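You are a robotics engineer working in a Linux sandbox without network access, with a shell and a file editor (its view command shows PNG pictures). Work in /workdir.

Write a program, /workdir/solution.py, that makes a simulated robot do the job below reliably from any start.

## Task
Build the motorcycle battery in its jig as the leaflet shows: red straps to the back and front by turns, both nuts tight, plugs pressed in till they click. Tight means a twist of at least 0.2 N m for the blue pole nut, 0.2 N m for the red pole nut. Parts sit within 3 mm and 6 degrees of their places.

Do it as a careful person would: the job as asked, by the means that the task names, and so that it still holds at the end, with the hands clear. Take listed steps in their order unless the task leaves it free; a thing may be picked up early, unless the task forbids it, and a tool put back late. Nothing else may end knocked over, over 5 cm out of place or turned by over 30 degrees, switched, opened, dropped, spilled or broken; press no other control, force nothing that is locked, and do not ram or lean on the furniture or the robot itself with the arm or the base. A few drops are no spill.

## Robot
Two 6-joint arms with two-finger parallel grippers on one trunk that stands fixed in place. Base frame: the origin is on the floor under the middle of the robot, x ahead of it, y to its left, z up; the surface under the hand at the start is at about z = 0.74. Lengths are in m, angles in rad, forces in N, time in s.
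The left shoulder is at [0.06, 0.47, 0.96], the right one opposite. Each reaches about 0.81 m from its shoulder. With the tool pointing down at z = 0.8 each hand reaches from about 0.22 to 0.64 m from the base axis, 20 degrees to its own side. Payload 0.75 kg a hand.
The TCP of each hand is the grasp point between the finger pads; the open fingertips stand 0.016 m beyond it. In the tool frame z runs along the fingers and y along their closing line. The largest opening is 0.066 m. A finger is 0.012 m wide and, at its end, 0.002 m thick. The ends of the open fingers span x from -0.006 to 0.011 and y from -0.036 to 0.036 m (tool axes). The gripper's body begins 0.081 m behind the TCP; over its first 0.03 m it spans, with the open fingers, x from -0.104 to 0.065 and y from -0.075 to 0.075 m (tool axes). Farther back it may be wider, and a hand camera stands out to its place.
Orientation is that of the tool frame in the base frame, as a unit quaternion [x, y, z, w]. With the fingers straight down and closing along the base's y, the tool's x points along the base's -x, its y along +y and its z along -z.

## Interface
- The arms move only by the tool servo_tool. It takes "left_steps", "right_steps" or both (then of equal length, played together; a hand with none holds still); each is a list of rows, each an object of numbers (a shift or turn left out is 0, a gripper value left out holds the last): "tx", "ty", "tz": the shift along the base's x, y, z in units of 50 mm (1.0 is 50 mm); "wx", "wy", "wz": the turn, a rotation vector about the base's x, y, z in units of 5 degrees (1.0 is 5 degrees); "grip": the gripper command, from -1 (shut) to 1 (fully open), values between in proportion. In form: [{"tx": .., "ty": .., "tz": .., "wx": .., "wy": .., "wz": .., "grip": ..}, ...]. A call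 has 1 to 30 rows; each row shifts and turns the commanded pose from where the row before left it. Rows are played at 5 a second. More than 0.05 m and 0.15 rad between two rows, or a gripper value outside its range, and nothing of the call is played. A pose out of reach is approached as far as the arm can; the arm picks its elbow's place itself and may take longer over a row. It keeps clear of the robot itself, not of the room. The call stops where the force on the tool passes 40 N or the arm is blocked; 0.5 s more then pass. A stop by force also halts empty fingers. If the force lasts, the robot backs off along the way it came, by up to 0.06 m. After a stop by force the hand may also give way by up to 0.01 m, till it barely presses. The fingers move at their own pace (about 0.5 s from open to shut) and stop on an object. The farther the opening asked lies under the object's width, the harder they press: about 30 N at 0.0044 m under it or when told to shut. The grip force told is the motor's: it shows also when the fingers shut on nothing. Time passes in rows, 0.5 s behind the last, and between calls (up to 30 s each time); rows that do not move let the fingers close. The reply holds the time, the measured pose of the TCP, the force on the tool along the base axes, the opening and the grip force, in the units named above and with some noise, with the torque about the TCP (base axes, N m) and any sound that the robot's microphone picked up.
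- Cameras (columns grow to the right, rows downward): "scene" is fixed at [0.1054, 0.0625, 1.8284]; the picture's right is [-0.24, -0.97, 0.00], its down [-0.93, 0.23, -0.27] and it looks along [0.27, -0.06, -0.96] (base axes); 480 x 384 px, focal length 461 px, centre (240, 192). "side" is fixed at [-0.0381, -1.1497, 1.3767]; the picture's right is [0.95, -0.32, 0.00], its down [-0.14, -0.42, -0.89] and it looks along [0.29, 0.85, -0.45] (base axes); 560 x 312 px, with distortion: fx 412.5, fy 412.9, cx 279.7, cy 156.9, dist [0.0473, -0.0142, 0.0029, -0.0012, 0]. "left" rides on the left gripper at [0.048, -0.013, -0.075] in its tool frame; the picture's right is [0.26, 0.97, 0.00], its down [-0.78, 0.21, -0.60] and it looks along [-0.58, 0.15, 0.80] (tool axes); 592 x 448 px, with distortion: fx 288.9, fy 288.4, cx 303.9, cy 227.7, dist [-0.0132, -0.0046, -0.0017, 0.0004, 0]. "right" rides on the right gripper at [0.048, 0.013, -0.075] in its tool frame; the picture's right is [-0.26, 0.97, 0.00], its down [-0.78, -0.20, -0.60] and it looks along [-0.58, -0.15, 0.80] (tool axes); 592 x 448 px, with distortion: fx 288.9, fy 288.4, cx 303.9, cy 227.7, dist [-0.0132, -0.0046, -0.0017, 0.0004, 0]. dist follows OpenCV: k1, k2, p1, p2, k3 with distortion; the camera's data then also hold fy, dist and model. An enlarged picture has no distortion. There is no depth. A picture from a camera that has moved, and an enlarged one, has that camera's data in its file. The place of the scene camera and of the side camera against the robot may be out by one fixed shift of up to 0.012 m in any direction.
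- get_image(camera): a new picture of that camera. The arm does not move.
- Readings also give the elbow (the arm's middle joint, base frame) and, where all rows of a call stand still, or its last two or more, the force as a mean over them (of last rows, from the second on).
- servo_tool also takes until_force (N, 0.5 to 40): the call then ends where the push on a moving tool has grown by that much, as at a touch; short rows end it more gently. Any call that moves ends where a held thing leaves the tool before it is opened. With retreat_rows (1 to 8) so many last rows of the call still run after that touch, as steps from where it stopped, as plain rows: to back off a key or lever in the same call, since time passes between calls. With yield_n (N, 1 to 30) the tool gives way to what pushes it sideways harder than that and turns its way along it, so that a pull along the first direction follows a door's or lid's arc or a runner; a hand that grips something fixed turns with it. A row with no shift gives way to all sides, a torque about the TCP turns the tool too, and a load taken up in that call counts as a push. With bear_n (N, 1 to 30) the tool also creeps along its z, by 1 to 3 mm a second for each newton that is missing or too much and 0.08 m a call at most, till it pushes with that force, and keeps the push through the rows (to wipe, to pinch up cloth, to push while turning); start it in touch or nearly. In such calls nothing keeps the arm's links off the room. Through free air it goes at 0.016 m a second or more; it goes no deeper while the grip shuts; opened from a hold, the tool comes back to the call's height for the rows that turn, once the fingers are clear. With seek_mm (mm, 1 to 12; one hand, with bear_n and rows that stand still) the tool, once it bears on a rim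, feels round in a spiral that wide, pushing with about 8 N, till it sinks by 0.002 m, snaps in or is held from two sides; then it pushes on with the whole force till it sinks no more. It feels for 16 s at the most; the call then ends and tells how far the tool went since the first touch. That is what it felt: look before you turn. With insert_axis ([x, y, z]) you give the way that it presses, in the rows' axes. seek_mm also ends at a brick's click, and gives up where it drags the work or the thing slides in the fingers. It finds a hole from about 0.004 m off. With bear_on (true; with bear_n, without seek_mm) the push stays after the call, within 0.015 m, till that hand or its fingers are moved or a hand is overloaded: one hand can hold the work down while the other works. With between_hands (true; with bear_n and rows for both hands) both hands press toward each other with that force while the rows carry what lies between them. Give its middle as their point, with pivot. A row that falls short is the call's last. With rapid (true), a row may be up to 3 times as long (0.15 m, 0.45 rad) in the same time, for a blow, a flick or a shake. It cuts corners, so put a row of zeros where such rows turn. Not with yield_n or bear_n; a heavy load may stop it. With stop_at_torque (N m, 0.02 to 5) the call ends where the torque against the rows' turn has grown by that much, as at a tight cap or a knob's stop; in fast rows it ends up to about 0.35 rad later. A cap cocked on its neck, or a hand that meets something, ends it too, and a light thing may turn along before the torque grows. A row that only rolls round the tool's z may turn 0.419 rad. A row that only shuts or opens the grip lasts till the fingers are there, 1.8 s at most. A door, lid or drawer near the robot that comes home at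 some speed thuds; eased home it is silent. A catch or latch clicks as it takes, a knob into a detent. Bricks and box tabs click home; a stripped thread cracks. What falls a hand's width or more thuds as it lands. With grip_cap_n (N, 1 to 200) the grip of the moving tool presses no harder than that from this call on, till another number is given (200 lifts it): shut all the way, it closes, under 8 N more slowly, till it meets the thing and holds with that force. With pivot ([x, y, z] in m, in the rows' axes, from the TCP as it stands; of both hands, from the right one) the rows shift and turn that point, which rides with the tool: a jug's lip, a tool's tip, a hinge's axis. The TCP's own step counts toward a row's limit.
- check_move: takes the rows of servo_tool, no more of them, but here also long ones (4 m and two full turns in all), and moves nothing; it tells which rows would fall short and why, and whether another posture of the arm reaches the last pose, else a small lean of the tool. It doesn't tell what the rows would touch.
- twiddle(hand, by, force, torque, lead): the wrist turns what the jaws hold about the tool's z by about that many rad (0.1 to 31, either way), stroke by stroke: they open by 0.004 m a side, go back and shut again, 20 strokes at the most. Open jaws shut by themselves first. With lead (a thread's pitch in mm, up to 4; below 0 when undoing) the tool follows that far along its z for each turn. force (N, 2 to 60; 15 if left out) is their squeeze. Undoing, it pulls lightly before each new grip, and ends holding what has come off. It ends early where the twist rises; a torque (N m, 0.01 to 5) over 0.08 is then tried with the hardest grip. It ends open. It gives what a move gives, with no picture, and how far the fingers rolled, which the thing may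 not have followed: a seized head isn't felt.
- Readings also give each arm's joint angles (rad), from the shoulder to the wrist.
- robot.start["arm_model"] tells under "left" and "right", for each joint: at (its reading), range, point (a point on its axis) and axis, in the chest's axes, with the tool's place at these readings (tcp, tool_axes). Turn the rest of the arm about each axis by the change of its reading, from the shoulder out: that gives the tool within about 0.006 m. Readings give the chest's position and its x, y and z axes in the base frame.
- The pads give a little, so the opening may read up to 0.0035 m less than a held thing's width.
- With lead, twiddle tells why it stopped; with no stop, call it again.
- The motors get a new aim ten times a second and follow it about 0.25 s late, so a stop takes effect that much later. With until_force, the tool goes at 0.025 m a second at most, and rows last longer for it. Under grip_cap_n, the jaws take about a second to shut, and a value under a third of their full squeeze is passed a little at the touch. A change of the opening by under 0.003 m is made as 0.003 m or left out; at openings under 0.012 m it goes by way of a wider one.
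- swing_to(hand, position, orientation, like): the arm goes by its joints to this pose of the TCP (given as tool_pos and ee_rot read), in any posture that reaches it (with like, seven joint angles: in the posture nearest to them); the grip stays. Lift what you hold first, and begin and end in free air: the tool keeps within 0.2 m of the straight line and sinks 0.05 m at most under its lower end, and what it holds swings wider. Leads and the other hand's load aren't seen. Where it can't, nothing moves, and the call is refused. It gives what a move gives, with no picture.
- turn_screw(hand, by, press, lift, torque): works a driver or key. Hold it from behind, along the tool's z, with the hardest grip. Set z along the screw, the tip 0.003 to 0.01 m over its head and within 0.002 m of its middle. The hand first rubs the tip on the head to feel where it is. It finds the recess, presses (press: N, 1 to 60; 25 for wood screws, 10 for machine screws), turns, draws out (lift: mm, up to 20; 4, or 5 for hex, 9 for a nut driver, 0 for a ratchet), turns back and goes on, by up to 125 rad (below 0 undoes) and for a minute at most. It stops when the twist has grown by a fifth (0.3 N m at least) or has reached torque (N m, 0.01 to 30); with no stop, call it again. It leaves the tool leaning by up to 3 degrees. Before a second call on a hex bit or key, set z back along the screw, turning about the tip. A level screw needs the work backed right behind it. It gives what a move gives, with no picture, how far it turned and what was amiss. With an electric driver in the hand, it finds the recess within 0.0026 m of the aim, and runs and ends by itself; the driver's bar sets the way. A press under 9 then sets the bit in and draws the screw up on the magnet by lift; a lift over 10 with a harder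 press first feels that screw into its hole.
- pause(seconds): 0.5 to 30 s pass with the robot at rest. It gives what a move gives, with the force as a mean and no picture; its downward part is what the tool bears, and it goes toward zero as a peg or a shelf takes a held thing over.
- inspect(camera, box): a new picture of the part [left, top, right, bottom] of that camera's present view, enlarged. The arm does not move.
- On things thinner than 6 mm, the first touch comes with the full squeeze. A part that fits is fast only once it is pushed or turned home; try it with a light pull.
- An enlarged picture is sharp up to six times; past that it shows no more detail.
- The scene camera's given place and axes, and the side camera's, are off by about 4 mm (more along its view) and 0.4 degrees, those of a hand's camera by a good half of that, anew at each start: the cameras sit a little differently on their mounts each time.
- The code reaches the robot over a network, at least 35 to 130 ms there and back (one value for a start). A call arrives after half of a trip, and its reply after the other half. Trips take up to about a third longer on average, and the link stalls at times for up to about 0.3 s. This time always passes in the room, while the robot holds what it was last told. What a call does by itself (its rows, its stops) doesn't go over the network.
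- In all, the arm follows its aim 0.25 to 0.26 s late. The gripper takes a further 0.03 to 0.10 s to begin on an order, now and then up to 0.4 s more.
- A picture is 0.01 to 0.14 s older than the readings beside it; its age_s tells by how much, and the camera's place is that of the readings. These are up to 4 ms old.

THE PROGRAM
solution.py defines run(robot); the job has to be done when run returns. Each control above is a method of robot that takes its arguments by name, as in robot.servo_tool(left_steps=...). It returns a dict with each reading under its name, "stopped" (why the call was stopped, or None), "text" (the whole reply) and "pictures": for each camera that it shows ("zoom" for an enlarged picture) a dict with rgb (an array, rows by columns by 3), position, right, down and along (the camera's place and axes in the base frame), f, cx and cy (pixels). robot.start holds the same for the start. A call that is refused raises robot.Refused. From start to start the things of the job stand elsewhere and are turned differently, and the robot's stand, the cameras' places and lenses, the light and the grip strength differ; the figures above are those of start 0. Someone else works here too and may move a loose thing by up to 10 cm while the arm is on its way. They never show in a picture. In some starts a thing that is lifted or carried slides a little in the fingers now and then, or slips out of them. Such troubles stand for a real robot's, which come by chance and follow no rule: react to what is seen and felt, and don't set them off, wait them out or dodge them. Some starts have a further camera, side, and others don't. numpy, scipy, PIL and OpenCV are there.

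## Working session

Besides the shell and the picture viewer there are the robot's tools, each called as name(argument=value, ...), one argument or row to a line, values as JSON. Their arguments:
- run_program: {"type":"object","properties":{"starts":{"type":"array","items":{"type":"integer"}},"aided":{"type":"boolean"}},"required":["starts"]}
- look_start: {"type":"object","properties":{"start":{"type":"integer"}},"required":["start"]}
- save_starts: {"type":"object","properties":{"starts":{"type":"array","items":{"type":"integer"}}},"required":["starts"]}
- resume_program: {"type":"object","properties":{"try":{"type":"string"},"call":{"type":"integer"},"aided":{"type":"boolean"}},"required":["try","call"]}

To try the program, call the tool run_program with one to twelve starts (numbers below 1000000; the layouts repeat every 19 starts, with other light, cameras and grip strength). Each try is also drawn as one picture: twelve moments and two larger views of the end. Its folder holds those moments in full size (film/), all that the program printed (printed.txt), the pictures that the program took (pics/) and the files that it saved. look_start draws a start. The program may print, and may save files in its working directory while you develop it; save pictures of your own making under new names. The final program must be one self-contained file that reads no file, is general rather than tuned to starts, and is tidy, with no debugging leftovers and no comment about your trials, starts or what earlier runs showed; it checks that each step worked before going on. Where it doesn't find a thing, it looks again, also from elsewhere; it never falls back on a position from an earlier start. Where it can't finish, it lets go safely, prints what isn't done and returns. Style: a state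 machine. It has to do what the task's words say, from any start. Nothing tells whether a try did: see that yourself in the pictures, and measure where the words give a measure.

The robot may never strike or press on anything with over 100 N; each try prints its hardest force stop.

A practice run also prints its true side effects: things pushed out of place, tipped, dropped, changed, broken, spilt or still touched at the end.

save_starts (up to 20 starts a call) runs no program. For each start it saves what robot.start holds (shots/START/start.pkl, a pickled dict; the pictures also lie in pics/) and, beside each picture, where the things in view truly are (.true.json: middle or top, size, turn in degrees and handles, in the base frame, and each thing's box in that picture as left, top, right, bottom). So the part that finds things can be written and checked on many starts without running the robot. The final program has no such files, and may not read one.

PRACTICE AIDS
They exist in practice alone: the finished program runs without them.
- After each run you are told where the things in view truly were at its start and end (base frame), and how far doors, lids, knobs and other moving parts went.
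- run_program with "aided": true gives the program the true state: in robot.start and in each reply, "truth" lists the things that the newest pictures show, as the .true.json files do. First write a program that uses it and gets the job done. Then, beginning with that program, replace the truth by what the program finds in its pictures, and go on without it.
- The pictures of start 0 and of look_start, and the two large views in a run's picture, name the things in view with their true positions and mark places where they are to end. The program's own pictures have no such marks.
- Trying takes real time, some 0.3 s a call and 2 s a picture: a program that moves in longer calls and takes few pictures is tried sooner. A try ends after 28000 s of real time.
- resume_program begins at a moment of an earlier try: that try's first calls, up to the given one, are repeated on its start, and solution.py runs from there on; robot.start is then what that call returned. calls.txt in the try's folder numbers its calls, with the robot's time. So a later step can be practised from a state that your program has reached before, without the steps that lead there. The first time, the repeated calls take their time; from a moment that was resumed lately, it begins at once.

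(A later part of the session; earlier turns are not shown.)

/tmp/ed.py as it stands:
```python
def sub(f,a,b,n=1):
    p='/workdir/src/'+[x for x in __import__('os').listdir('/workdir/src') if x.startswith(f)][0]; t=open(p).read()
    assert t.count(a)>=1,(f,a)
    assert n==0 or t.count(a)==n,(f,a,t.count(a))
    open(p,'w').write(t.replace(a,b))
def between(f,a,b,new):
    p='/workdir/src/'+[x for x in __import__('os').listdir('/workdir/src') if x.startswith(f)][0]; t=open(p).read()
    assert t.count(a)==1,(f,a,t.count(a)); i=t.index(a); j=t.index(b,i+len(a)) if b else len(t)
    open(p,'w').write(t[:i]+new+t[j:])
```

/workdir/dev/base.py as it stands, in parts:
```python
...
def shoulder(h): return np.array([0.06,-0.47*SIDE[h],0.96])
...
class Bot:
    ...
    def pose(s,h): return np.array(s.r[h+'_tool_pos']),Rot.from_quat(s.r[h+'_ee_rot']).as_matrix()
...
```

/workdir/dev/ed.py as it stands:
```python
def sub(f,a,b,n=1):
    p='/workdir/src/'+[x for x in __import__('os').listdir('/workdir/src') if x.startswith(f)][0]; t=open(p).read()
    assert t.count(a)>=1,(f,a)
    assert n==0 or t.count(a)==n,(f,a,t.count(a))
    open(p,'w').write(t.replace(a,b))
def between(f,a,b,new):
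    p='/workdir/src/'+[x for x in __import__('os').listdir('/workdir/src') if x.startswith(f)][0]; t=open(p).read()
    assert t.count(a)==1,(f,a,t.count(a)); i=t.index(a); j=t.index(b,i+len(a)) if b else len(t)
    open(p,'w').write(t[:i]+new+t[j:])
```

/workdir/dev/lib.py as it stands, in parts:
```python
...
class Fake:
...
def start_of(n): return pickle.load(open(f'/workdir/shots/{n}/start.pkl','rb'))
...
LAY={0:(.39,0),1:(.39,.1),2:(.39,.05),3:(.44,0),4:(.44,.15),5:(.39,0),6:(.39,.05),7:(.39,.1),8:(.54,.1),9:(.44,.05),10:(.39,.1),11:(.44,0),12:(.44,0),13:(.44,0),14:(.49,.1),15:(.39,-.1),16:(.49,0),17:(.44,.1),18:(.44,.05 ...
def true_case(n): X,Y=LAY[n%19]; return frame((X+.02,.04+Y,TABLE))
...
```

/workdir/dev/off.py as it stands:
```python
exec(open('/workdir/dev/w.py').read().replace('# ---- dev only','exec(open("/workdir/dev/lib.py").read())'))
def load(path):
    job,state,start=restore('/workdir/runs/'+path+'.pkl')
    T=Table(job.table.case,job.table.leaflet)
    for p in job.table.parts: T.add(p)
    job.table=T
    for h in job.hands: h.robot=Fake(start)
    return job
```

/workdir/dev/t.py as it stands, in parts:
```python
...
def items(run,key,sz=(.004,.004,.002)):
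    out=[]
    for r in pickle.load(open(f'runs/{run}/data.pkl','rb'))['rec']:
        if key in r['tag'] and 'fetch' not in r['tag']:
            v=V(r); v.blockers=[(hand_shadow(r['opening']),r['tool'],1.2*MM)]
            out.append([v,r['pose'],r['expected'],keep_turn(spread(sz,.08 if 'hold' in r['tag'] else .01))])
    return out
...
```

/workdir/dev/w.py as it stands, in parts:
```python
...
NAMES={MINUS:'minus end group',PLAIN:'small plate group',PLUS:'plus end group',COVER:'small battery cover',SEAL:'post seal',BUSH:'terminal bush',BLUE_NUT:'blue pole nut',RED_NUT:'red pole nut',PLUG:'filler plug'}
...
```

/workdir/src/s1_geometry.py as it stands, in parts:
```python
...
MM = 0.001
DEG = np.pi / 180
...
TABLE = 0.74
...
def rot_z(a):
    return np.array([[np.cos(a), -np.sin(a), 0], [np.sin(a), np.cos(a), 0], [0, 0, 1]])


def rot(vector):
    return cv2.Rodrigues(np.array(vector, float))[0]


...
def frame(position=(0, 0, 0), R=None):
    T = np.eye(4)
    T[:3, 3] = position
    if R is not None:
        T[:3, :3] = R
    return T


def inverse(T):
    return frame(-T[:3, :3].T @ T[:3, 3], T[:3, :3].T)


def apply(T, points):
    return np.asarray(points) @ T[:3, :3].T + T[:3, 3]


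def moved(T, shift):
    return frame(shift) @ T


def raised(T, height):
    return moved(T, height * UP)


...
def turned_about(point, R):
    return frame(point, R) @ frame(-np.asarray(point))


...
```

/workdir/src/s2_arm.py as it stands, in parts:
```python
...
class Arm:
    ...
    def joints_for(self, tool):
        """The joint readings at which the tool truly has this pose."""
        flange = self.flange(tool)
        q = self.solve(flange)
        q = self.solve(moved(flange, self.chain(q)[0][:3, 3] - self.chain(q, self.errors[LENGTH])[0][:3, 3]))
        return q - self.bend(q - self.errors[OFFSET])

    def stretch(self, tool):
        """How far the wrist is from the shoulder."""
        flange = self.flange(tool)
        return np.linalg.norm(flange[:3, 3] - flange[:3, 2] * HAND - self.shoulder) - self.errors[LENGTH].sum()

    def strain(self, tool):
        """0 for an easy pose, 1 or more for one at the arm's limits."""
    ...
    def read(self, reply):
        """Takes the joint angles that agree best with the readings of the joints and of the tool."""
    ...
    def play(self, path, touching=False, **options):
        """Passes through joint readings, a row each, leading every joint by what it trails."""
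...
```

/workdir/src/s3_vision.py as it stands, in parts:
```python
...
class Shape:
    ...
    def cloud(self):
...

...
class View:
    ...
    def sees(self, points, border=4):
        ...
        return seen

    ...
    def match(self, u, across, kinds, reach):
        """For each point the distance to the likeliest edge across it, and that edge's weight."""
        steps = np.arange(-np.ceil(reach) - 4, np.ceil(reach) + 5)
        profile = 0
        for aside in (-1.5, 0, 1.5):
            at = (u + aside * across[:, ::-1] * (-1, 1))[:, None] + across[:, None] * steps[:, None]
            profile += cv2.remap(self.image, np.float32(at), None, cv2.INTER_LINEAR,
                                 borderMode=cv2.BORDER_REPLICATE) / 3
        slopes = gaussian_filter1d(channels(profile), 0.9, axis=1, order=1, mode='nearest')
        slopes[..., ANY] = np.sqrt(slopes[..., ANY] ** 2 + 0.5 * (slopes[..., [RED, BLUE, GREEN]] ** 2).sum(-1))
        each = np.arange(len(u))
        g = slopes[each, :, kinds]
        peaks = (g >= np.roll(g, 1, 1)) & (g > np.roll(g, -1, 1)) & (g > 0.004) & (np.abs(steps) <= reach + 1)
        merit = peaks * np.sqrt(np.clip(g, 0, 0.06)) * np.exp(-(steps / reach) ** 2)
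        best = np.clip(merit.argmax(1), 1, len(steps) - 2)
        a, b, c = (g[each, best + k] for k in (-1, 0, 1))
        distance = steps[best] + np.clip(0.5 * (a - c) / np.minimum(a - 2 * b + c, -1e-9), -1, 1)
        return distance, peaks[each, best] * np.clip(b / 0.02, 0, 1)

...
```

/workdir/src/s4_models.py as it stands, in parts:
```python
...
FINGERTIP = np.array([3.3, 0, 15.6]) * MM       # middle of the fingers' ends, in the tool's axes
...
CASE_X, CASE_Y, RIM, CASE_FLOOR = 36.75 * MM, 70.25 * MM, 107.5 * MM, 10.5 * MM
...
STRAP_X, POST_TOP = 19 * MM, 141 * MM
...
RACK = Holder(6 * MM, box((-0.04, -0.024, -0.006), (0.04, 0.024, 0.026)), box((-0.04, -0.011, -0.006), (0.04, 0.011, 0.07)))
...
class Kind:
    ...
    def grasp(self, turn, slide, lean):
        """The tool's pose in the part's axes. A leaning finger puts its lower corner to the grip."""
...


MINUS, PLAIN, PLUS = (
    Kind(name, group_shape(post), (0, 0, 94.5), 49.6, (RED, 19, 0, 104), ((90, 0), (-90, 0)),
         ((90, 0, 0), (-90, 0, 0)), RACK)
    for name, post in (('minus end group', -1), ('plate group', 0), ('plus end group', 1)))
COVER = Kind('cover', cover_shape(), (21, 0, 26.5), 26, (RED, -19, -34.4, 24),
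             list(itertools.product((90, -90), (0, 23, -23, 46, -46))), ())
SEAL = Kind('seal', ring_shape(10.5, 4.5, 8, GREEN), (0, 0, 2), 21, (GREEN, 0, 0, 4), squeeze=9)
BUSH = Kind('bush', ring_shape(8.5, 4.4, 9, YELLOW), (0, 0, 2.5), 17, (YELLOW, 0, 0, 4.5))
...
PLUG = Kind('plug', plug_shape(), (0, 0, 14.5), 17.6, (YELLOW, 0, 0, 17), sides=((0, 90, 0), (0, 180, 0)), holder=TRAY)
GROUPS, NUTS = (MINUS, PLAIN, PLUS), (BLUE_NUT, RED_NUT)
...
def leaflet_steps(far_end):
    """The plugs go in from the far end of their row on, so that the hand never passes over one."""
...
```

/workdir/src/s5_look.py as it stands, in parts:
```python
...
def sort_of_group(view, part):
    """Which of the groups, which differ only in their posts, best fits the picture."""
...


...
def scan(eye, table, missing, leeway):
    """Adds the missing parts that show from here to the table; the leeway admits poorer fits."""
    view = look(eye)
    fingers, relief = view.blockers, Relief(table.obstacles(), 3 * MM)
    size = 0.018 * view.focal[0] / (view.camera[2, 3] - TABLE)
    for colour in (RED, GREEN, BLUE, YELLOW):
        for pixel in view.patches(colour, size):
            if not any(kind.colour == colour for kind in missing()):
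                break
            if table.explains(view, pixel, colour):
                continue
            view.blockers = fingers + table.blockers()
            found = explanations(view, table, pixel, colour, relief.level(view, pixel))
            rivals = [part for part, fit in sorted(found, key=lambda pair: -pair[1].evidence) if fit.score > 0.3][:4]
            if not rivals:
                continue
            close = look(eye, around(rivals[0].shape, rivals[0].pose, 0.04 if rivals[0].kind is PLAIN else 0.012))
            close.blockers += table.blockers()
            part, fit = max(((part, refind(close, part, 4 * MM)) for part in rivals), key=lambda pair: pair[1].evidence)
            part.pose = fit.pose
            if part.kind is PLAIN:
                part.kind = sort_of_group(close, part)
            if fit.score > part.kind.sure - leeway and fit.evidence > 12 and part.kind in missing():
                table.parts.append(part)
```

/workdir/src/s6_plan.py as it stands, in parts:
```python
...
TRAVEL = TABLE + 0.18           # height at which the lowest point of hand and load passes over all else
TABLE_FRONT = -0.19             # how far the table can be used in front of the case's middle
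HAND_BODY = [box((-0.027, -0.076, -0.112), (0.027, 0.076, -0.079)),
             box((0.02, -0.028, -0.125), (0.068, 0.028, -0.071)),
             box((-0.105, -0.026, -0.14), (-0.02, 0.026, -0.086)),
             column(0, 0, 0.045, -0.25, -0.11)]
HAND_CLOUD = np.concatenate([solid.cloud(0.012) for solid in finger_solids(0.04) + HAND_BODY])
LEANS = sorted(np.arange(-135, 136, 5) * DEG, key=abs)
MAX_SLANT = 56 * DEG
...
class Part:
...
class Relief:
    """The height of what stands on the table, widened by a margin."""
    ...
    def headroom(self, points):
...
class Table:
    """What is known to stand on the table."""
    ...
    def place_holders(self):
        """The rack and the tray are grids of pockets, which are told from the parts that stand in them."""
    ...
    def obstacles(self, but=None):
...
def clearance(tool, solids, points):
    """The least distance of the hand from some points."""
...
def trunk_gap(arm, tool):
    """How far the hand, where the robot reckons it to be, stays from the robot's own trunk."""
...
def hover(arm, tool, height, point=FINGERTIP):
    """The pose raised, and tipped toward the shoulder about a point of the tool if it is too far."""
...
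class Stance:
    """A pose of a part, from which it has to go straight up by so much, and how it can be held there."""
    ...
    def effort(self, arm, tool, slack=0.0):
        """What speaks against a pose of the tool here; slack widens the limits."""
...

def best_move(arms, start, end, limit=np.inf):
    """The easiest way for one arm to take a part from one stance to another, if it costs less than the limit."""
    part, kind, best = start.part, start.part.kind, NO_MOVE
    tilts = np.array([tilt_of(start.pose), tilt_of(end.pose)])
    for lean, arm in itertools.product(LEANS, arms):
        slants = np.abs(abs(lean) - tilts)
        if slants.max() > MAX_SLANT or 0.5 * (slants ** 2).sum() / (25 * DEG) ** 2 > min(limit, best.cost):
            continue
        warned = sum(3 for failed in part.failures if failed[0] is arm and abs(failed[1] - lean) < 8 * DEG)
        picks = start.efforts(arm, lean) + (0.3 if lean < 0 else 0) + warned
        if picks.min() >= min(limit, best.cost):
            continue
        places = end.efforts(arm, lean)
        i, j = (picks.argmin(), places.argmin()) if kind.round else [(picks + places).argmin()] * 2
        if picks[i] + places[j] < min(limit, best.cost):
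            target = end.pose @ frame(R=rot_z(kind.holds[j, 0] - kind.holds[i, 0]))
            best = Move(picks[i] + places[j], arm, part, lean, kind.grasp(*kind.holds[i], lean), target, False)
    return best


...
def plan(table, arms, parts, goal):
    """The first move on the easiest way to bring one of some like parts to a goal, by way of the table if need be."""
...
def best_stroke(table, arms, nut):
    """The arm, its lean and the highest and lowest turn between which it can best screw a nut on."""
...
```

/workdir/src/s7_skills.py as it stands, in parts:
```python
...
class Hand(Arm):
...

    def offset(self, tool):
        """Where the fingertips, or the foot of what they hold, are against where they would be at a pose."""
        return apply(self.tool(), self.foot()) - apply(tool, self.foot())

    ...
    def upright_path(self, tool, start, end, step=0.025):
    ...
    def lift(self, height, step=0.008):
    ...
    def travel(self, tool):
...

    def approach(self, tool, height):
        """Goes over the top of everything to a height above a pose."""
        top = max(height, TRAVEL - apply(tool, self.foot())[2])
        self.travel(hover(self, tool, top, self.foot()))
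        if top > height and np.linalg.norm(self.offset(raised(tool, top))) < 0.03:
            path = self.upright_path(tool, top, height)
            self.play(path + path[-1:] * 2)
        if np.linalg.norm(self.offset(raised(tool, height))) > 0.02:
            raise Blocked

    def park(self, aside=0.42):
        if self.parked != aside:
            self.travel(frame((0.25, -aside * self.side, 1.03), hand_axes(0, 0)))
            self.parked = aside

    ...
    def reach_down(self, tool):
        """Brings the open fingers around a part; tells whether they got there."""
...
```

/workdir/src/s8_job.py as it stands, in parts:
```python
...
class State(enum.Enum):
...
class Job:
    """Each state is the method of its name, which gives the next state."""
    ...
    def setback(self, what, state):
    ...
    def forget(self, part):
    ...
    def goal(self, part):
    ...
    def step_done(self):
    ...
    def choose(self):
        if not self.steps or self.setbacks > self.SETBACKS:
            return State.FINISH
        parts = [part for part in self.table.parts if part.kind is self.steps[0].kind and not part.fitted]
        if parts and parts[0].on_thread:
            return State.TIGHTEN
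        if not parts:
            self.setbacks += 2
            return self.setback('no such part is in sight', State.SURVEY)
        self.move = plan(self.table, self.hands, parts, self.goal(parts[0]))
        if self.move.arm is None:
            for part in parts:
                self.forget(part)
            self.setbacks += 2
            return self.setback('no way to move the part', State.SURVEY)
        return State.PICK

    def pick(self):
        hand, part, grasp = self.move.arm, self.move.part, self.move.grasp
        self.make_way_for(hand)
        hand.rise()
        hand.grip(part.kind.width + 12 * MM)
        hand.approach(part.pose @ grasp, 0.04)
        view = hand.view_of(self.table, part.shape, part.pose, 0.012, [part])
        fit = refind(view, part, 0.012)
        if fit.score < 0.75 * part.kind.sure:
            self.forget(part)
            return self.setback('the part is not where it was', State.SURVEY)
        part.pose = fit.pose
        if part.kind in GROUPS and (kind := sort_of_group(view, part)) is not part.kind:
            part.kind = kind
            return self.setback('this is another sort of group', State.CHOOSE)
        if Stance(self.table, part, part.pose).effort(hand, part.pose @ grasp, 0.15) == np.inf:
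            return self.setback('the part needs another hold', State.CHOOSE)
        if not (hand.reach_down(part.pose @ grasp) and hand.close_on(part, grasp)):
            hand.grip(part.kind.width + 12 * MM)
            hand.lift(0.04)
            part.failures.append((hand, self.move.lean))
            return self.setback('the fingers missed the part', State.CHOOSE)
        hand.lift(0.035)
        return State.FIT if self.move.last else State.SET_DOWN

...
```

```bash
cd /workdir; cat > /tmp/e.py <<'E'
exec(open('/workdir/dev/ed.py').read())
sub('s5','''            if part.kind is PLAIN:
                part.kind = sort_of_group(close, part)
            if fit''','''            if part.kind is PLAIN:
                if not close.sees(apply(part.pose, [(x, 0, POST_TOP) for x in (-STRAP_X, STRAP_X)])).all():
                    continue
                part.kind = sort_of_group(close, part)
            if fit''')
sub('s6','''def best_move(''','''def skim(arm, relief, goal, corners):
    """The poses in which the held part follows some corners as low as it can; the hand turns on the longest leg."""
    foot, load = arm.foot(), arm.load()
    stops = np.array([apply(arm.tool(), foot), *corners, apply(goal, foot)])
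    lengths = np.linalg.norm(np.diff(stops[:, :2], axis=0), axis=1)
    q0, q1, tools = arm.q, arm.joints_for(goal), [arm.tool()]
    for leg, length in enumerate(lengths):
        turning = leg == lengths.argmax()
        count = int(max(length / 0.025, turning * np.abs(q1 - q0).max() / 0.14)) + 1
        for t in np.arange(1, count + 1) / count:
            tool = arm.tool(q0 + t * (q1 - q0)) if turning else tools[-1]
            tools.append(moved(tool, (1 - t) * stops[leg] + t * stops[leg + 1] - apply(tool, foot)))
    feet = np.array([apply(tool, foot)[2] for tool in tools])
    heights = np.maximum(LOW, feet + [0.014 - relief.headroom(apply(tool, load)).min() for tool in tools])
    heights = maximum_filter1d(heights, 3)
    heights[[0, -1]] = np.maximum(heights, feet)[[0, -1]]
    heights[-2] = heights[-2:].max()
    return [hover(arm, tool, height, foot) for tool, height in zip(tools, heights - feet)]


def low_route(arm, table, goal):
    """The way for a held part on which it would fall least far, and not behind the case; None if there is none."""
    relief, foot = Relief(table.obstacles(arm.part), 0.021), arm.foot()
    start, end = (apply(inverse(table.case) @ tool, foot) for tool in (arm.tool(), goal))
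    front = -CASE_X - 0.035 - arm.part.kind.cloud[:, 0].max()
    gate, corner = (front, end[1], end[2]), (front, np.sign(start[1]) * (CASE_Y + 0.07), end[2])
    limit = max(0.9, arm.strain(arm.tool()), arm.strain(goal)) + 0.1

    def risk(tools):
        feet = np.array([apply(inverse(table.case) @ tool, foot) for tool in [arm.tool(), *tools, goal]])
        behind = (feet[:, 0] > 0.02) & (np.abs(feet[:, 1]) < CASE_Y + 0.06)
        return np.linalg.norm(np.diff(feet, axis=0), axis=1) @ (feet[:, 2] * (1 + 2 * behind))[1:]

    routes = [skim(arm, relief, goal, [apply(table.case, point) for point in corners])
              for corners in ([], [gate], [corner, gate])]
    return next((tools for tools in sorted(routes, key=risk)
                 if all(arm.strain(tool) < limit and trunk_gap(arm, tool) > 0.008 for tool in tools)), None)


def best_move(''')
sub('s6','''TABLE_FRONT =''','''LOW = TABLE + 0.03              # and at which a load is carried where nothing is in its way
TABLE_FRONT =''')
sub('s1','gaussian_filter1d','gaussian_filter1d, maximum_filter1d')
sub('s7','''    def offset(self''','''    def load(self):
        """Points all over the hand and what it holds, in the tool's axes."""
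        return np.r_[HAND_CLOUD, apply(self.hold, self.part.kind.cloud)]

    def offset(self''')
between('s7','    def approach(','    def park','''    def approach(self, table, tool, height):
        """Goes to a height above a pose: with a load by a low way if there is one, or else over the top of everything."""
        route = self.part and low_route(self, table, hover(self, tool, height, self.foot()))
        if route:
            self.play([self.joints_for(pose) for pose in route + route[-1:] * 2])
            top = apply(route[-1], self.foot())[2] - apply(tool, self.foot())[2]
        else:
            top = max(height, TRAVEL - apply(tool, self.foot())[2])
            self.travel(hover(self, tool, top, self.foot()))
        if top > height + MM and np.linalg.norm(self.offset(raised(tool, top))) < 0.03:
            path = self.upright_path(tool, top, height)
            self.play(path + path[-1:] * 2)
        if np.linalg.norm(self.offset(raised(tool, height))) > 0.02:
            raise Blocked

    def draw_out(self, table):
        """Takes a group from between its neighbours toward the robot, if that way is free."""
        relief, load = Relief(table.obstacles(self.part), 9 * MM), self.load()
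        tools = [moved(self.tool(), -d * table.case[:3, 0]) for d in np.arange(1, 8) * 0.015]
        if all(relief.headroom(apply(tool, load)).min() > 6 * MM and self.strain(tool) < 1 and trunk_gap(self, tool) > 0.008
               for tool in tools):
            self.play([self.joints_for(tool) for tool in tools], until_force=None)

''')
sub('s7',', until_force=None','')
sub('s8','hand.approach(','hand.approach(self.table, ',0)
sub('s8','''        if not (hand.reach_down(''','''        in_rack = part.supplied and part.kind.holder is RACK
        if not (hand.reach_down(''')
sub('s8','''        hand.lift(0.035)
        return State.FIT''','''        hand.lift(0.042 if in_rack else 0.028)
        if in_rack:
            hand.draw_out(self.table)
        return State.FIT''')
sub('s8','''            self.setbacks += 2
            return self.setback('no such part''','''            for part in [part for part in self.table.parts if part.kind.colour == self.steps[0].kind.colour and not part.fitted]:
                self.forget(part)
            self.setbacks += 2
            return self.setback('no such part''')
E
python3 /tmp/e.py; cat > dev/dry.py <<'E'
"""offline: plans all moves for a layout from the true places, with ideal arms"""
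exec(open('/workdir/dev/off.py').read())
INV={v:k for k,v in NAMES.items()}
def ideal(n):
    start=start_of(n); job=Job(Fake(start)); things={}
    for f in glob.glob(f'/workdir/shots/{n}/pics/*.true.json'):
        for t in json.load(open(f))['things']: things[(t['name'],tuple(t['centre']))]=t
    case=true_case(n); T=job.table=Table(case,moved(case,(0.3,0,0)))
    for t in things.values():
        k=INV.get(t['name'])
        if k is None or k is PLUG: continue
        P=frame(t['centre'],rot_z((t['yaw']+90)*DEG))@frame(-k.middle); T.parts.append(Part(k,P,k.holder is not None))
    X,Y=LAY[n%19]
    for x,y in itertools.product((-.096,-.06,-.024),(-.313,-.347)): T.parts.append(Part(PLUG,frame((X+x,Y+y,TABLE+.007)),True))
    T.place_holders(); job.steps=leaflet_steps(-1 if case[1,3]>0 else 1)
    return job
def dry(job,quiet=False):
    T=job.table; out=[]
    while job.steps:
        t=time.time(); step=job.steps[0]
        parts=[p for p in T.parts if p.kind is step.kind and not p.fitted]
        if not parts: job.steps.pop(0); continue
        m=plan(T,job.hands,parts,job.goal(parts[0]))
        if m.arm is None: out.append(step.name[:5]+':NONE'); m=m._replace(part=parts[0],last=True)
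        else:
            h=m.arm; sup=m.part.supplied; h.part,h.hold=m.part,inverse(m.grasp); h.q=h.joints_for(hover(h,m.part.pose@m.grasp,0.042 if sup and m.part.kind in GROUPS else 0.028,h.foot())); d=''
            h.play=lambda path,*a,**k: setattr(h,'q',path[-1])
            if sup and m.part.kind in GROUPS: q=h.q; h.draw_out(T); d='' if h.q is not q else '!'
            r=low_route(h,T,hover(h,m.target@m.grasp,step.entry+0.028 if m.last else 0.04,h.foot()))
            if r:
                F=np.array([apply(x,h.foot()) for x in r]); ds=np.linalg.norm(np.diff(F,axis=0),axis=1); hi=ds[F[1:,2]>TABLE+0.075].sum()
            out.append('%s:%s%d/%.1f%s%s%s'%(step.name[:5].strip(),h.name[0],m.lean/DEG,m.cost,'' if m.last else '>',d,'(%d/%d)'%(hi*100,ds.sum()*100) if r else '(HIGH)')); h.part=None
        m.part.supplied=False
        if m.last:
            job.move=m; job.step_done()
            if step.kind in NUTS: s=best_stroke(T,job.hands,m.part); out.append('[%s]'%(s and '%s%d,%d'%(s[0].name[0],s[1]/DEG,(s[2]-s[3])/DEG)))
        else: m.part.pose=m.target
    return ' '.join(out)
if __name__=='__main__':
    for n in map(int,sys.argv[1:]): t=time.time(); print(n,LAY[n],dry(ideal(n)),'%.0fs'%(time.time()-t),flush=True)
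E
(python3 dev/dry.py 0 4 8 15 > /tmp/o1 2>&1 &  python3 dev/dry.py 14 16 3 1 > /tmp/o2 2>&1; wait); cat /tmp/o1 /tmp/o2
```

```text
0 (0.39, 0) minus:l0/0.2(20/39) plate:l10/0.5(20/36) plate:l20/1.1(20/44) plate:l5/0.3(19/37) plate:l14/0.7(20/57) plus:l25/1.6(20/57) cover:r25/2.0(26/30) seal:l14/0.8(18/21) seal:r10/0.7(17/50) bush:r29/2.3(21/42) bush:l-40/5.0(15/15) blue:r29/1.7(31/51) [l0,299] red n:r10/0.2(19/35) [r0,299] plug:r14/0.6(17/37) plug:r20/1.0(20/41) plug:r20/1.6(29/51) plug:r25/2.0(26/50) plug:r29/2.7(29/53) plug:r35/3.4(36/60) 32s
4 (0.44, 0.15) minus:l0/0.2(19/38) plate:l0/0.2(20/36) plate:l0/0.2(19/43) plate:l0/0.2(20/38) plate:l0/0.2(20/56) plus:l5/0.3(19/57) cover:l29/2.0(35/58) seal:l0/0.8(22/22) seal :NONE bush:l10/0.7(33/39) bush:l-25/3.6(15/15) blue:l5/0.0(16/44) [l0,299] red n:l0/0.0(15/24) [l0,299] plug:l35/2.9(25/40) plug:l40/3.6(24/40) plug:l45/4.4(29/42) plug:l45/4.3(32/49) plug:l45/5.3(34/51) plug:l55/6.9(39/52) 38s
8 (0.54, 0.1) minus:l20/1.4(20/39) plate:l25/2.3(20/36) plate:l-25/3.7(20/44) plate:l20/1.8(20/36) plate:l29/2.8(20/58) plus:l35/5.3(20/57) cover:NONE seal:l-14/1.3(18/20) seal:l25/1.6(17/17) bush:l-40/4.9(13/13) bush:r50/5.3(19/48) blue:l29/2.0(19/44) [l0,299] red n:l29/1.8(19/34) [l20,90] plug:r10/9.3>(0/19) plug:l29/2.0(20/26) plug:r10/9.0>(0/18) plug:l25/1.7(24/31) plug:r10/8.7>(0/18) plug:l25/1.4(24/32) plug:r10/8.5>(0/22) plug:l25/1.3(23/35) plug:r10/8.3>(0/24) plug:l20/0.9(26/34) plug:r10/8.5>(0/23) plug:l20/1.0(28/36) 99s
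15 (0.39, -0.1) minus:l20/1.2(20/40) plate:l29/2.3(20/37) plate:l-35/4.0(20/51) plate:l25/1.7(20/31) plate:l-35/3.1(20/57) plus:l5/7.3>(0/31) plus:r0/0.2(18/27) cover:r-5/0.4(19/52) seal:r14/1.2(18/35) seal:r5/0.7(23/56) bush:r10/0.7(26/31) bush:r20/1.1(20/43) blue:r10/0.2(31/37) [r5,164] red n:r5/0.0(16/26) [r0,300] plug:r14/0.9(30/49) plug:r10/0.8(28/48) plug:r10/0.5(25/48) plug:r5/0.3(23/45) plug:r0/0.3(18/44) plug:r5/0.3(17/44) 26s
14 (0.49, 0.1) minus:l5/0.3(19/38) plate:l14/0.7(20/36) plate:l20/1.4(19/43) plate:l10/0.5(20/37) plate:l14/1.0(20/57) plus:l25/1.8(19/57) cover:r10/24.3>(0/6) cover:r-35/17.5>(0/6) cover:l45/7.3(44/55) seal:l5/0.7(25/25) seal:r40/4.0(19/51) bush:l14/0.7(14/14) bush:r40/3.8(17/50) blue:l10/0.2(17/41) [l0,299] red n:l20/0.8(17/17) [l10,149] plug:r50/6.0(19/40) plug:r0/7.9>(0/18) plug:l20/0.8(22/26) plug:l55/6.9(36/50) plug:r0/7.6>(0/22) plug:l14/0.6(25/34) plug:r0/7.7>(0/21) plug:l14/0.6(27/32) plug:r0/7.7>(0/21) plug:l14/0.6(30/38) 112s
16 (0.49, 0) minus:l20/1.5(19/39) plate:l29/2.6(20/37) plate:l-35/4.1(19/51) plate:l25/2.0(20/31) plate:l29/3.3(20/59) plus:l0/10.6>(0/34) plus:r35/3.6(19/23) cover:r35/8.9>(12/65) cover:l35/2.7(28/34) seal:r45/4.7(20/59) seal:r25/1.5(17/49) bush:r45/4.3(20/46) bush:r40/4.1(18/18) blue:r45/3.7(35/46) [l0,299] red n:r25/1.0(17/20) [r25,90] plug:r29/2.4(19/39) plug:r29/3.9(22/44) plug:r35/4.5(29/51) plug:r45/5.6(30/57) plug:r-45/6.8(29/53) plug:r0/8.2>(0/31) plug:l20/1.1(24/24) 91s
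3 (0.44, 0) minus:l10/0.5(19/39) plate:l20/1.2(18/35) plate:l-25/2.3(18/43) plate:l14/0.8(18/36) plate:l25/1.6(17/56) plus:l29/2.8(18/56) cover:l14/3.3(29/29) seal:l35/3.1(17/17) seal:r20/1.2(18/20) bush:r40/3.2(34/54) bush:r14/0.8(18/53) blue:r35/2.6(23/47) [l0,299] red n:r14/0.4(17/30) [r14,119] plug:r20/1.3(16/37) plug:r25/2.0(20/41) plug:r29/2.6(29/51) plug:r35/3.2(27/50) plug:r35/4.2(27/54) plug:r40/5.5(33/62) 26s
1 (0.39, 0.1) minus:l0/0.2(20/39) plate:l0/0.2(20/36) plate:l0/0.2(20/44) plate:l0/0.2(21/38) plate:l0/0.2(20/56) plus:l0/0.3(20/57) cover:l25/3.1(26/32) seal:l29/2.8(34/43) seal:r29/2.3(20/40) bush:l20/1.7(20/23) bush:r29/2.0(19/53) blue:l20/0.7(32/35) [l0,299] red n:l10/0.3(16/27) [l0,299] plug:r35/2.6(19/40) plug:r35/4.4(22/44) plug:l40/4.4(34/50) plug:r45/6.1(27/50) plug:l50/6.4(37/52) plug:r0/7.3>(0/25) plug:l0/0.2(28/34) 36s
```

```bash
cd /workdir; (python3 dev/dry.py 2 5 6 7 9 10 > /tmp/o1 2>&1 &  python3 dev/dry.py 11 12 13 17 18 > /tmp/o2 2>&1; wait); cat /tmp/o1 /tmp/o2 | sed 's/([0-9/]*)//g; s/plate:\|plug://g'; cat > /tmp/a.py <<'E'
__name__='x'; exec(open('/workdir/dev/dry.py').read())
for n in range(19):
    job=ideal(n); print(n,job.hands[0].shoulder.round(2),job.hands[1].shoulder.round(2),[(p.kind.name[:2],*p.pose[:2,3].round(2).tolist())+((round(np.degrees(np.arctan2(p.pose[1,0],p.pose[0,0]))),) if p.kind is COVER else ()) for p in job.table.parts if not p.supplied])
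E
python3 /tmp/a.py
```

```text
2 (0.39, 0.05) minus:l0/0.2 l0/0.2 l10/0.4 l0/0.2 l5/0.3 plus:l14/0.7 cover:r0/7.2> cover:r40/3.2 seal:l10/0.8 seal:l25/2.2 bush:l0/0.5 bush:l5/0.6 blue:l29/1.8 [l0,299] red n:l14/0.4 [l0,299] r25/1.5 r29/2.2 r35/2.8 r35/3.5 r-45/5.0 r45/6.9 47s
5 (0.39, 0) minus:l0/0.2 l10/0.5 l20/1.1 l5/0.3 l14/0.7 plus:l25/1.6 cover:r29/1.7 seal:l10/0.7 seal:r-25/3.2 bush:l5/0.5 bush:r14/0.7 blue:r29/1.7 [l0,299] red n:r10/0.4 [r0,299] r14/0.6 r20/1.0 r20/1.6 r25/2.0 r29/2.7 r35/3.4 25s
6 (0.39, 0.05) minus:l0/0.2 l0/0.2 l10/0.4 l0/0.2 l5/0.3 plus:l14/0.7 cover:r40/3.3 seal:l-35/3.5 seal:r20/1.2 bush:l20/3.0 bush:r20/1.1 blue:l10/0.4 [l0,299] red n:r20/0.6 [l0,299] r25/1.5 r29/2.2 r35/2.8 r35/3.5 r-45/5.0 r45/6.9 26s
7 (0.39, 0.1) minus:l0/0.2 l0/0.2 l0/0.2 l0/0.2 l0/0.2 plus:l0/0.3 cover:r35/6.4 seal:l14/0.8 seal:l10/0.8 bush:l14/0.7 bush:r29/2.0 blue:l5/0.0 [l0,299] red n:r29/1.5 [l0,299] r35/2.6 r35/4.4 l40/4.4 r45/6.2 l50/6.4 r0/7.3> l0/0.2 51s
9 (0.44, 0.05) minus:l0/0.2 l10/0.5 l20/1.1 l5/0.3 l14/0.8 plus:l25/1.6 cover:r10/5.2> cover:l10/0.6 seal:l25/1.6 seal:r25/1.8 bush:r0/4.6> bush:l5/0.6 bush:r25/1.6 blue:l35/2.2 [l0,299] red n:r25/1.1 [l10,135] r-29/2.4 r29/3.8 r35/4.4 r45/5.6 r-45/6.9 r0/7.4> l5/0.3 59s
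10 (0.39, 0.1) minus:l0/0.2 l0/0.2 l0/0.2 l0/0.2 l0/0.2 plus:l0/0.3 cover:r10/4.7> cover:l0/0.0 seal:l5/0.7 seal:l14/0.8 bush:l5/0.6 bush:r29/2.0 blue:l14/0.5 [l0,299] red n:r29/1.5 [l0,299] r35/2.6 r35/4.4 l40/4.4 r45/6.2 l50/6.4 r0/7.3> l0/0.2 55s
11 (0.44, 0) minus:l10/0.5 l20/1.2 l-25/2.3 l14/0.8 l25/1.6 plus:l29/2.8 cover:r40/3.1 seal:l5/0.7 seal:l25/1.6 bush:r40/3.2 bush:r50/5.6 blue:r35/2.6 [l0,299] red n:r14/0.4 [r14,119] r20/1.3 r25/2.0 r29/2.6 r35/3.2 r35/4.2 r40/5.5 31s
12 (0.44, 0) minus:l10/0.5 l20/1.2 l-25/2.3 l14/0.8 l25/1.6 plus:l29/2.8 cover:r40/3.2 seal:l29/3.8 seal:r40/4.1 bush:l0/0.5 bush:r14/0.8 blue:r35/2.6 [l0,299] red n:r14/0.4 [r14,119] r20/1.3 r25/2.0 r29/2.6 r35/3.2 r35/4.2 r40/5.5 36s
13 (0.44, 0) minus:l10/0.5 l20/1.2 l-25/2.3 l14/0.8 l25/1.6 plus:l29/2.8 cover:r0/5.8> cover:l29/1.8 seal:l5/0.7 seal:r35/2.7 bush:l-14/1.1 bush:r20/1.5 blue:r35/2.6 [l0,299] red n:r14/0.4 [r14,119] r20/1.3 r25/2.0 r29/2.6 r35/3.2 r35/4.2 r40/5.5 53s
17 (0.44, 0.1) minus:l0/0.2 l0/0.2 l10/0.5 l0/0.2 l5/0.3 plus:l14/0.7 cover:r10/4.2> cover:l0/0.0 seal:l29/1.9 seal:l29/2.1 bush:l25/1.7 bush :NONE blue:l20/0.6 [l0,299] red n:r35/2.1 [l0,299] r40/3.9 l50/5.3 l50/6.2 r5/7.4> l0/0.2 r0/7.4> l10/0.3 r0/7.4> l10/0.3 64s
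18 (0.44, 0.05) minus:l0/0.2 l10/0.5 l20/1.1 l5/0.3 l14/0.8 plus:l25/1.6 cover:r0/5.9> cover:l10/0.5 seal:l35/4.1 seal:r25/1.8 bush:r0/4.5> bush:l0/0.5 bush:r20/2.0 blue:l14/0.4 [l0,299] red n:r25/1.1 [l10,135] r-29/2.4 r29/3.8 r35/4.5 r45/5.6 r-45/6.9 r0/7.4> l5/0.3 83s
0 [0.06 0.47 0.96] [ 0.06 -0.47  0.96] [('co', 0.42, -0.16, -84), ('se', 0.26, 0.11), ('bu', 0.25, -0.21), ('se', 0.34, -0.44), ('bu', 0.52, 0.03), ('bl', 0.38, -0.25), ('re', 0.31, -0.23)]
1 [0.06 0.47 0.96] [ 0.06 -0.47  0.96] [('co', 0.44, -0.09, -160), ('se', 0.46, -0.22), ('bu', 0.35, -0.34), ('se', 0.24, -0.14), ('bu', 0.31, 0.11), ('bl', 0.34, -0.09), ('re', 0.24, -0.03)]
2 [0.06 0.47 0.96] [ 0.06 -0.47  0.96] [('co', 0.5, -0.12, 169), ('se', 0.26, 0.07), ('bu', 0.28, 0.15), ('se', 0.55, 0.06), ('bu', 0.28, -0.01), ('bl', 0.37, -0.13), ('re', 0.26, -0.06)]
3 [0.06 0.47 0.96] [ 0.06 -0.47  0.96] [('co', 0.33, -0.04, 157), ('se', 0.47, -0.1), ('bu', 0.37, -0.45), ('se', 0.56, 0.09), ('bu', 0.52, -0.2), ('bl', 0.43, -0.22), ('re', 0.51, -0.24)]
4 [0.06 0.47 0.96] [ 0.06 -0.47  0.96] [('co', 0.53, -0.02, 52), ('se', 0.56, 0.12), ('bu', 0.42, 0.0), ('se', 0.34, 0.13), ('bu', 0.57, 0.17), ('bl', 0.31, -0.04), ('re', 0.35, 0.0)]
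5 [0.06 0.47 0.96] [ 0.06 -0.47  0.96] [('co', 0.55, -0.3, -178), ('se', 0.49, -0.02), ('bu', 0.25, 0.01), ('se', 0.31, -0.05), ('bu', 0.31, 0.14), ('bl', 0.28, -0.22), ('re', 0.23, -0.1)]
6 [0.06 0.47 0.96] [ 0.06 -0.47  0.96] [('co', 0.48, -0.18, -170), ('se', 0.22, -0.28), ('bu', 0.23, -0.12), ('se', 0.4, -0.06), ('bu', 0.44, -0.29), ('bl', 0.27, -0.07), ('re', 0.27, -0.14)]
7 [0.06 0.47 0.96] [ 0.06 -0.47  0.96] [('co', 0.57, -0.1, -75), ('se', 0.36, -0.01), ('bu', 0.45, -0.24), ('se', 0.24, 0.13), ('bu', 0.25, 0.05), ('bl', 0.3, -0.04), ('re', 0.46, -0.17)]
8 [0.06 0.47 0.96] [ 0.06 -0.47  0.96] [('co', 0.67, -0.13, 149), ('se', 0.46, 0.13), ('bu', 0.59, -0.3), ('se', 0.46, -0.02), ('bu', 0.66, 0.2), ('bl', 0.46, -0.08), ('re', 0.39, -0.12)]
9 [0.06 0.47 0.96] [ 0.06 -0.47  0.96] [('co', 0.51, -0.11, -19), ('se', 0.59, -0.25), ('bu', 0.51, -0.23), ('se', 0.35, -0.11), ('bu', 0.42, -0.36), ('bl', 0.31, -0.17), ('re', 0.42, -0.15)]
10 [0.06 0.47 0.96] [ 0.06 -0.47  0.96] [('co', 0.58, -0.27, 41), ('se', 0.25, 0.26), ('bu', 0.23, -0.21), ('se', 0.5, 0.25), ('bu', 0.28, -0.05), ('bl', 0.24, -0.06), ('re', 0.47, -0.05)]
11 [0.06 0.47 0.96] [ 0.06 -0.47  0.96] [('co', 0.54, -0.17, -144), ('se', 0.31, 0.07), ('bu', 0.65, -0.31), ('se', 0.32, 0.21), ('bu', 0.55, 0.0), ('bl', 0.38, -0.19), ('re', 0.35, -0.11)]
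12 [0.06 0.47 0.96] [ 0.06 -0.47  0.96] [('co', 0.65, -0.31, -123), ('se', 0.59, -0.03), ('bu', 0.32, -0.12), ('se', 0.59, 0.08), ('bu', 0.33, 0.12), ('bl', 0.44, -0.16), ('re', 0.38, -0.13)]
13 [0.06 0.47 0.96] [ 0.06 -0.47  0.96] [('co', 0.52, -0.19, 102), ('se', 0.33, 0.1), ('bu', 0.55, -0.08), ('se', 0.63, -0.09), ('bu', 0.36, 0.03), ('bl', 0.34, -0.24), ('re', 0.52, -0.28)]
14 [0.06 0.47 0.96] [ 0.06 -0.47  0.96] [('co', 0.6, -0.18, -91), ('se', 0.4, 0.04), ('bu', 0.61, -0.33), ('se', 0.47, -0.32), ('bu', 0.4, 0.22), ('bl', 0.34, -0.04), ('re', 0.44, -0.03)]
15 [0.06 0.47 0.96] [ 0.06 -0.47  0.96] [('co', 0.47, -0.25, 142), ('se', 0.23, -0.18), ('bu', 0.68, -0.35), ('se', 0.61, -0.37), ('bu', 0.29, -0.2), ('bl', 0.36, -0.22), ('re', 0.3, -0.29)]
16 [0.06 0.47 0.96] [ 0.06 -0.47  0.96] [('co', 0.62, -0.27, 51), ('se', 0.33, -0.33), ('bu', 0.32, -0.22), ('se', 0.63, -0.42), ('bu', 0.63, -0.05), ('bl', 0.46, -0.18), ('re', 0.54, -0.14)]
17 [0.06 0.47 0.96] [ 0.06 -0.47  0.96] [('co', 0.53, -0.16, 165), ('se', 0.36, -0.12), ('bu', 0.45, -0.06), ('se', 0.3, -0.15), ('bu', 0.58, 0.07), ('bl', 0.38, -0.06), ('re', 0.43, -0.15)]
18 [0.06 0.47 0.96] [ 0.06 -0.47  0.96] [('co', 0.55, -0.11, -132), ('se', 0.38, -0.17), ('bu', 0.56, -0.25), ('se', 0.61, 0.08), ('bu', 0.3, -0.32), ('bl', 0.32, -0.08), ('re', 0.32, -0.18)]
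```

```bash
cd /workdir; cat > /tmp/a.py <<'E'
__name__='x'; exec(open('/workdir/dev/dry.py').read())
def built(n,full):
    job=ideal(n); T=job.table; T.parts=[]
    if full:
        for s in job.steps[:9]: T.parts.append(Part(s.kind,T.case@s.seat))
    return job
def pickable(job,x,y,rolls):
    p=Part(SEAL,frame((x,y,TABLE))); s=Stance(job.table,p,p.pose)
    if len(s.points) and np.linalg.norm(s.points-(x,y,TABLE+.004),axis=1).min()<0.011: return '#'
    for k,roll in enumerate(rolls):
      for lean in LEANS:
        if abs(lean)>MAX_SLANT: break
        for h in job.hands:
            if np.linalg.norm(h.shoulder-p.pose[:3,3])>0.83: continue
            for turn,_ in SEAL.holds:
                for r in {roll,-roll}:
                    tool=p.pose@SEAL.grasp(turn,0,lean)@turned_about(FINGERTIP,rot((r*DEG,0,0)))
                    if h.stretch(tool)<0.6 and s.effort(h,tool,0)<np.inf: return '.o'[k]
    return 'X'
n=int(sys.argv[1]); 
for full in (0,1):
    job=built(n,full); c=job.table.case[:3,3]; print(n,full,c)
    for dx in np.arange(0.18,-0.13,-0.02):
        print('%5.2f '%dx+''.join(pickable(job,c[0]+dx,c[1]+dy,(0,7)) for dy in np.arange(0.2,-0.31,-0.02)),flush=True)
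E
(timeout 550 python3 /tmp/a.py 4 > /tmp/o1 2>&1 &  timeout 550 python3 /tmp/a.py 8 > /tmp/o2 2>&1; wait); paste /tmp/o1 /tmp/o2
```

```text
4 0 [0.46 0.19 0.74]	8 0 [0.56 0.14 0.74]
 0.18 ..........................	 0.18 .........oXXXXXXXXXXXXXXX.
 0.16 ..........................	 0.16 ........oXXXXXXXXXXXXXX...
 0.14 ..........................	 0.14 ........XXXXXXXXXXXXX.....
 0.12 ..........................	 0.12 ........XXXXXXXXXXXX......
 0.10 .............oo...........	 0.10 ........oXXXXXXXXX........
 0.08 .............Xo...........	 0.08 ......ooXXXXXXXXX.........
 0.06 .....###########..........	 0.06 .....###########..........
 0.04 .....###########..........	 0.04 .....###########..........
 0.02 ###..###########..........	 0.02 ###..###########..........
 0.00 ###..###########..........	 0.00 ###..###########..........
-0.02 ###..###########..........	-0.02 ###..###########..........
-0.04 ###..###########..........	-0.04 ###..###########..........
-0.06 ###..###########..........	-0.06 ###..###########..........
-0.08 ..........................	-0.08 ..........................
-0.10 ..........................	-0.10 ..........................
-0.12 ..........................	-0.12 ..........................
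4 1 [0.46 0.19 0.74]	8 1 [0.56 0.14 0.74]
 0.18 ..........................	 0.18 ........oXXXXXXXXXXXXXXXX.
 0.16 ..........................	 0.16 ........oXXXXXXXXXXXXXX...
 0.14 ..........................	 0.14 ........XXXXXXXXXXXXX.....
 0.12 ..........................	 0.12 ........XXXXXXXXXXXX......
 0.10 .............oo...........	 0.10 ........oXXXXXXXXX........
 0.08 ...........o.Xoo..........	 0.08 ......ooXXXXXXXXX.........
 0.06 .....###########..........	 0.06 .....###########..........
 0.04 .....###########..........	 0.04 .....###########..........
 0.02 ###..###########..........	 0.02 ###..###########..........
 0.00 ###..###########..........	 0.00 ###..###########..........
-0.02 ###..###########..........	-0.02 ###..###########..........
-0.04 ###..###########..........	-0.04 ###..###########..........
-0.06 ###..###########..........	-0.06 ###..###########..........
-0.08 ..........................	-0.08 ..........................
-0.10 ..........................	-0.10 ..........................
-0.12 ..........................	-0.12 ..........................
```

```bash
cd /workdir; cat > /tmp/a.py <<'E'
__name__='x'; exec(open('/workdir/dev/dry.py').read())
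def detail(job,p,rolls,leans,holds):
    s=Stance(job.table,p,p.pose); out=[]
    for h,lean,(turn,slide),r in itertools.product(job.hands,leans,holds,rolls):
        tool=p.pose@p.kind.grasp(turn,slide,lean)@turned_about(FINGERTIP,rot((r*DEG,0,0)))
        st=h.stretch(tool)
        if st>0.605: continue
        body=min(clearance(tool,HAND_BODY,s.points),apply(tool,HAND_CLOUD[HAND_CLOUD[:,2]<-0.06])[:,2].min()-TABLE)
        ab=hover(h,tool,0.07)
        out.append((min(body*1000/3,(0.6-st)*1000/3,9),h.name,round(lean/DEG),round(turn/DEG),round(slide*1000),r,round(st,3),round(h.strain(tool),2),round(h.strain(raised(tool,.03)),2),round(body*1000,1),round(clearance(tool,s.fingers,s.points)*1000,1),round(clearance(ab,s.fingers+HAND_BODY,s.points)*1000,1),round(s.effort(h,tool),1)))
    for r in rolls:
        for o in sorted([o for o in out if abs(o[5])==r],key=lambda o:-o[0])[:4]: print('  ',*o[1:])
for n,kind,x in ((4,SEAL,.56),(17,BUSH,.58),(8,COVER,.67)):
    job=ideal(n); T=job.table; p=[p for p in T.parts if p.kind is kind and abs(p.pose[0,3]-x)<.01][0]
    if kind is not COVER:
        T.parts=[q for q in T.parts if q.kind not in GROUPS+(COVER,)]+[Part(s.kind,T.case@s.seat) for s in job.steps[:7]]
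    print(n,p.pose[:3,3]-T.case[:3,3]); detail(job,p,(0,7,-7,14,-14),np.arange(-65,66,5)*DEG,kind.holds)
E
python3 /tmp/a.py
```

```text
4 [ 0.104 -0.071  0.   ]
   left 55 15 0 0 0.574 0.5 0.42 2.8 9.8 3.6 inf
   left 50 15 0 0 0.573 0.49 0.42 2.1 12.0 3.6 inf
   left -45 195 0 0 0.574 0.49 0.44 0.8 12.0 4.3 inf
   left 45 15 0 0 0.574 0.5 0.45 -0.1 12.0 4.3 inf
   left 50 0 0 -7 0.589 0.81 0.74 5.9 11.1 11.0 4.1
   left 45 0 0 -7 0.586 0.75 0.7 3.8 12.0 11.0 4.2
   left -40 180 0 7 0.585 0.72 0.68 2.9 12.0 10.7 inf
   left 40 0 0 -7 0.584 0.71 0.67 1.4 12.0 10.7 inf
   left 40 30 0 14 0.591 0.86 0.82 8.6 12.0 11.2 inf
   left 45 30 0 14 0.587 0.77 0.72 8.2 12.0 10.4 inf
   left -40 210 0 -14 0.59 0.83 0.78 6.3 12.0 11.2 inf
   left 40 345 0 -14 0.594 0.91 0.87 6.4 12.0 12.0 inf
17 [ 0.1159 -0.069  -0.0005]
   right 55 330 0 0 0.591 0.84 0.77 2.8 12.0 12.0 inf
   right 50 330 0 0 0.599 1.03 0.97 4.0 12.0 11.8 inf
   left 55 180 0 0 0.568 0.38 0.3 -0.1 12.0 -2.3 inf
   left -45 0 0 0 0.573 0.49 0.44 -1.8 12.0 -1.0 inf
   left 50 180 0 7 0.595 0.94 0.88 9.3 12.0 9.1 3.9
   left 50 165 0 -7 0.585 0.73 0.67 3.3 12.0 6.4 4.7
   left 45 165 0 -7 0.586 0.75 0.7 1.2 12.0 6.5 inf
   left 45 180 0 7 0.599 1.02 0.97 10.8 12.0 9.2 inf
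   left 40 195 0 14 0.593 0.9 0.86 5.7 12.0 7.7 inf
   right 50 345 0 14 0.594 0.91 0.84 5.1 9.7 7.3 inf
   left -40 15 0 -14 0.59 0.84 0.8 4.5 12.0 6.8 inf
   left 45 195 0 14 0.586 0.74 0.69 4.5 12.0 7.0 inf
8 [ 0.114 -0.269  0.   ]
   right -50 90 0 0 0.556 0.13 0.09 12.0 12.0 12.0 2.0
   right -50 90 -23 0 0.575 0.52 0.48 12.0 12.0 12.0 2.5
   right -45 90 0 0 0.565 0.31 0.29 12.0 12.0 12.0 1.8
   right -45 90 -23 0 0.584 0.7 0.68 12.0 12.0 12.0 2.6
   right -45 90 0 7 0.582 0.66 0.63 12.0 12.0 12.0 2.5
   right -45 90 23 7 0.564 0.29 0.26 12.0 12.0 12.0 1.8
   right -45 90 -23 -7 0.57 0.43 0.4 12.0 12.0 12.0 2.0
   right -40 90 0 -7 0.562 0.24 0.22 12.0 12.0 12.0 1.4
   right -45 90 23 14 0.583 0.69 0.66 12.0 12.0 12.0 inf
   right -45 90 -46 -14 0.58 0.63 0.6 12.0 12.0 12.0 inf
   right -40 90 -23 -14 0.571 0.43 0.41 12.0 12.0 12.0 inf
   right -40 90 46 14 0.575 0.52 0.5 12.0 12.0 12.0 inf
```

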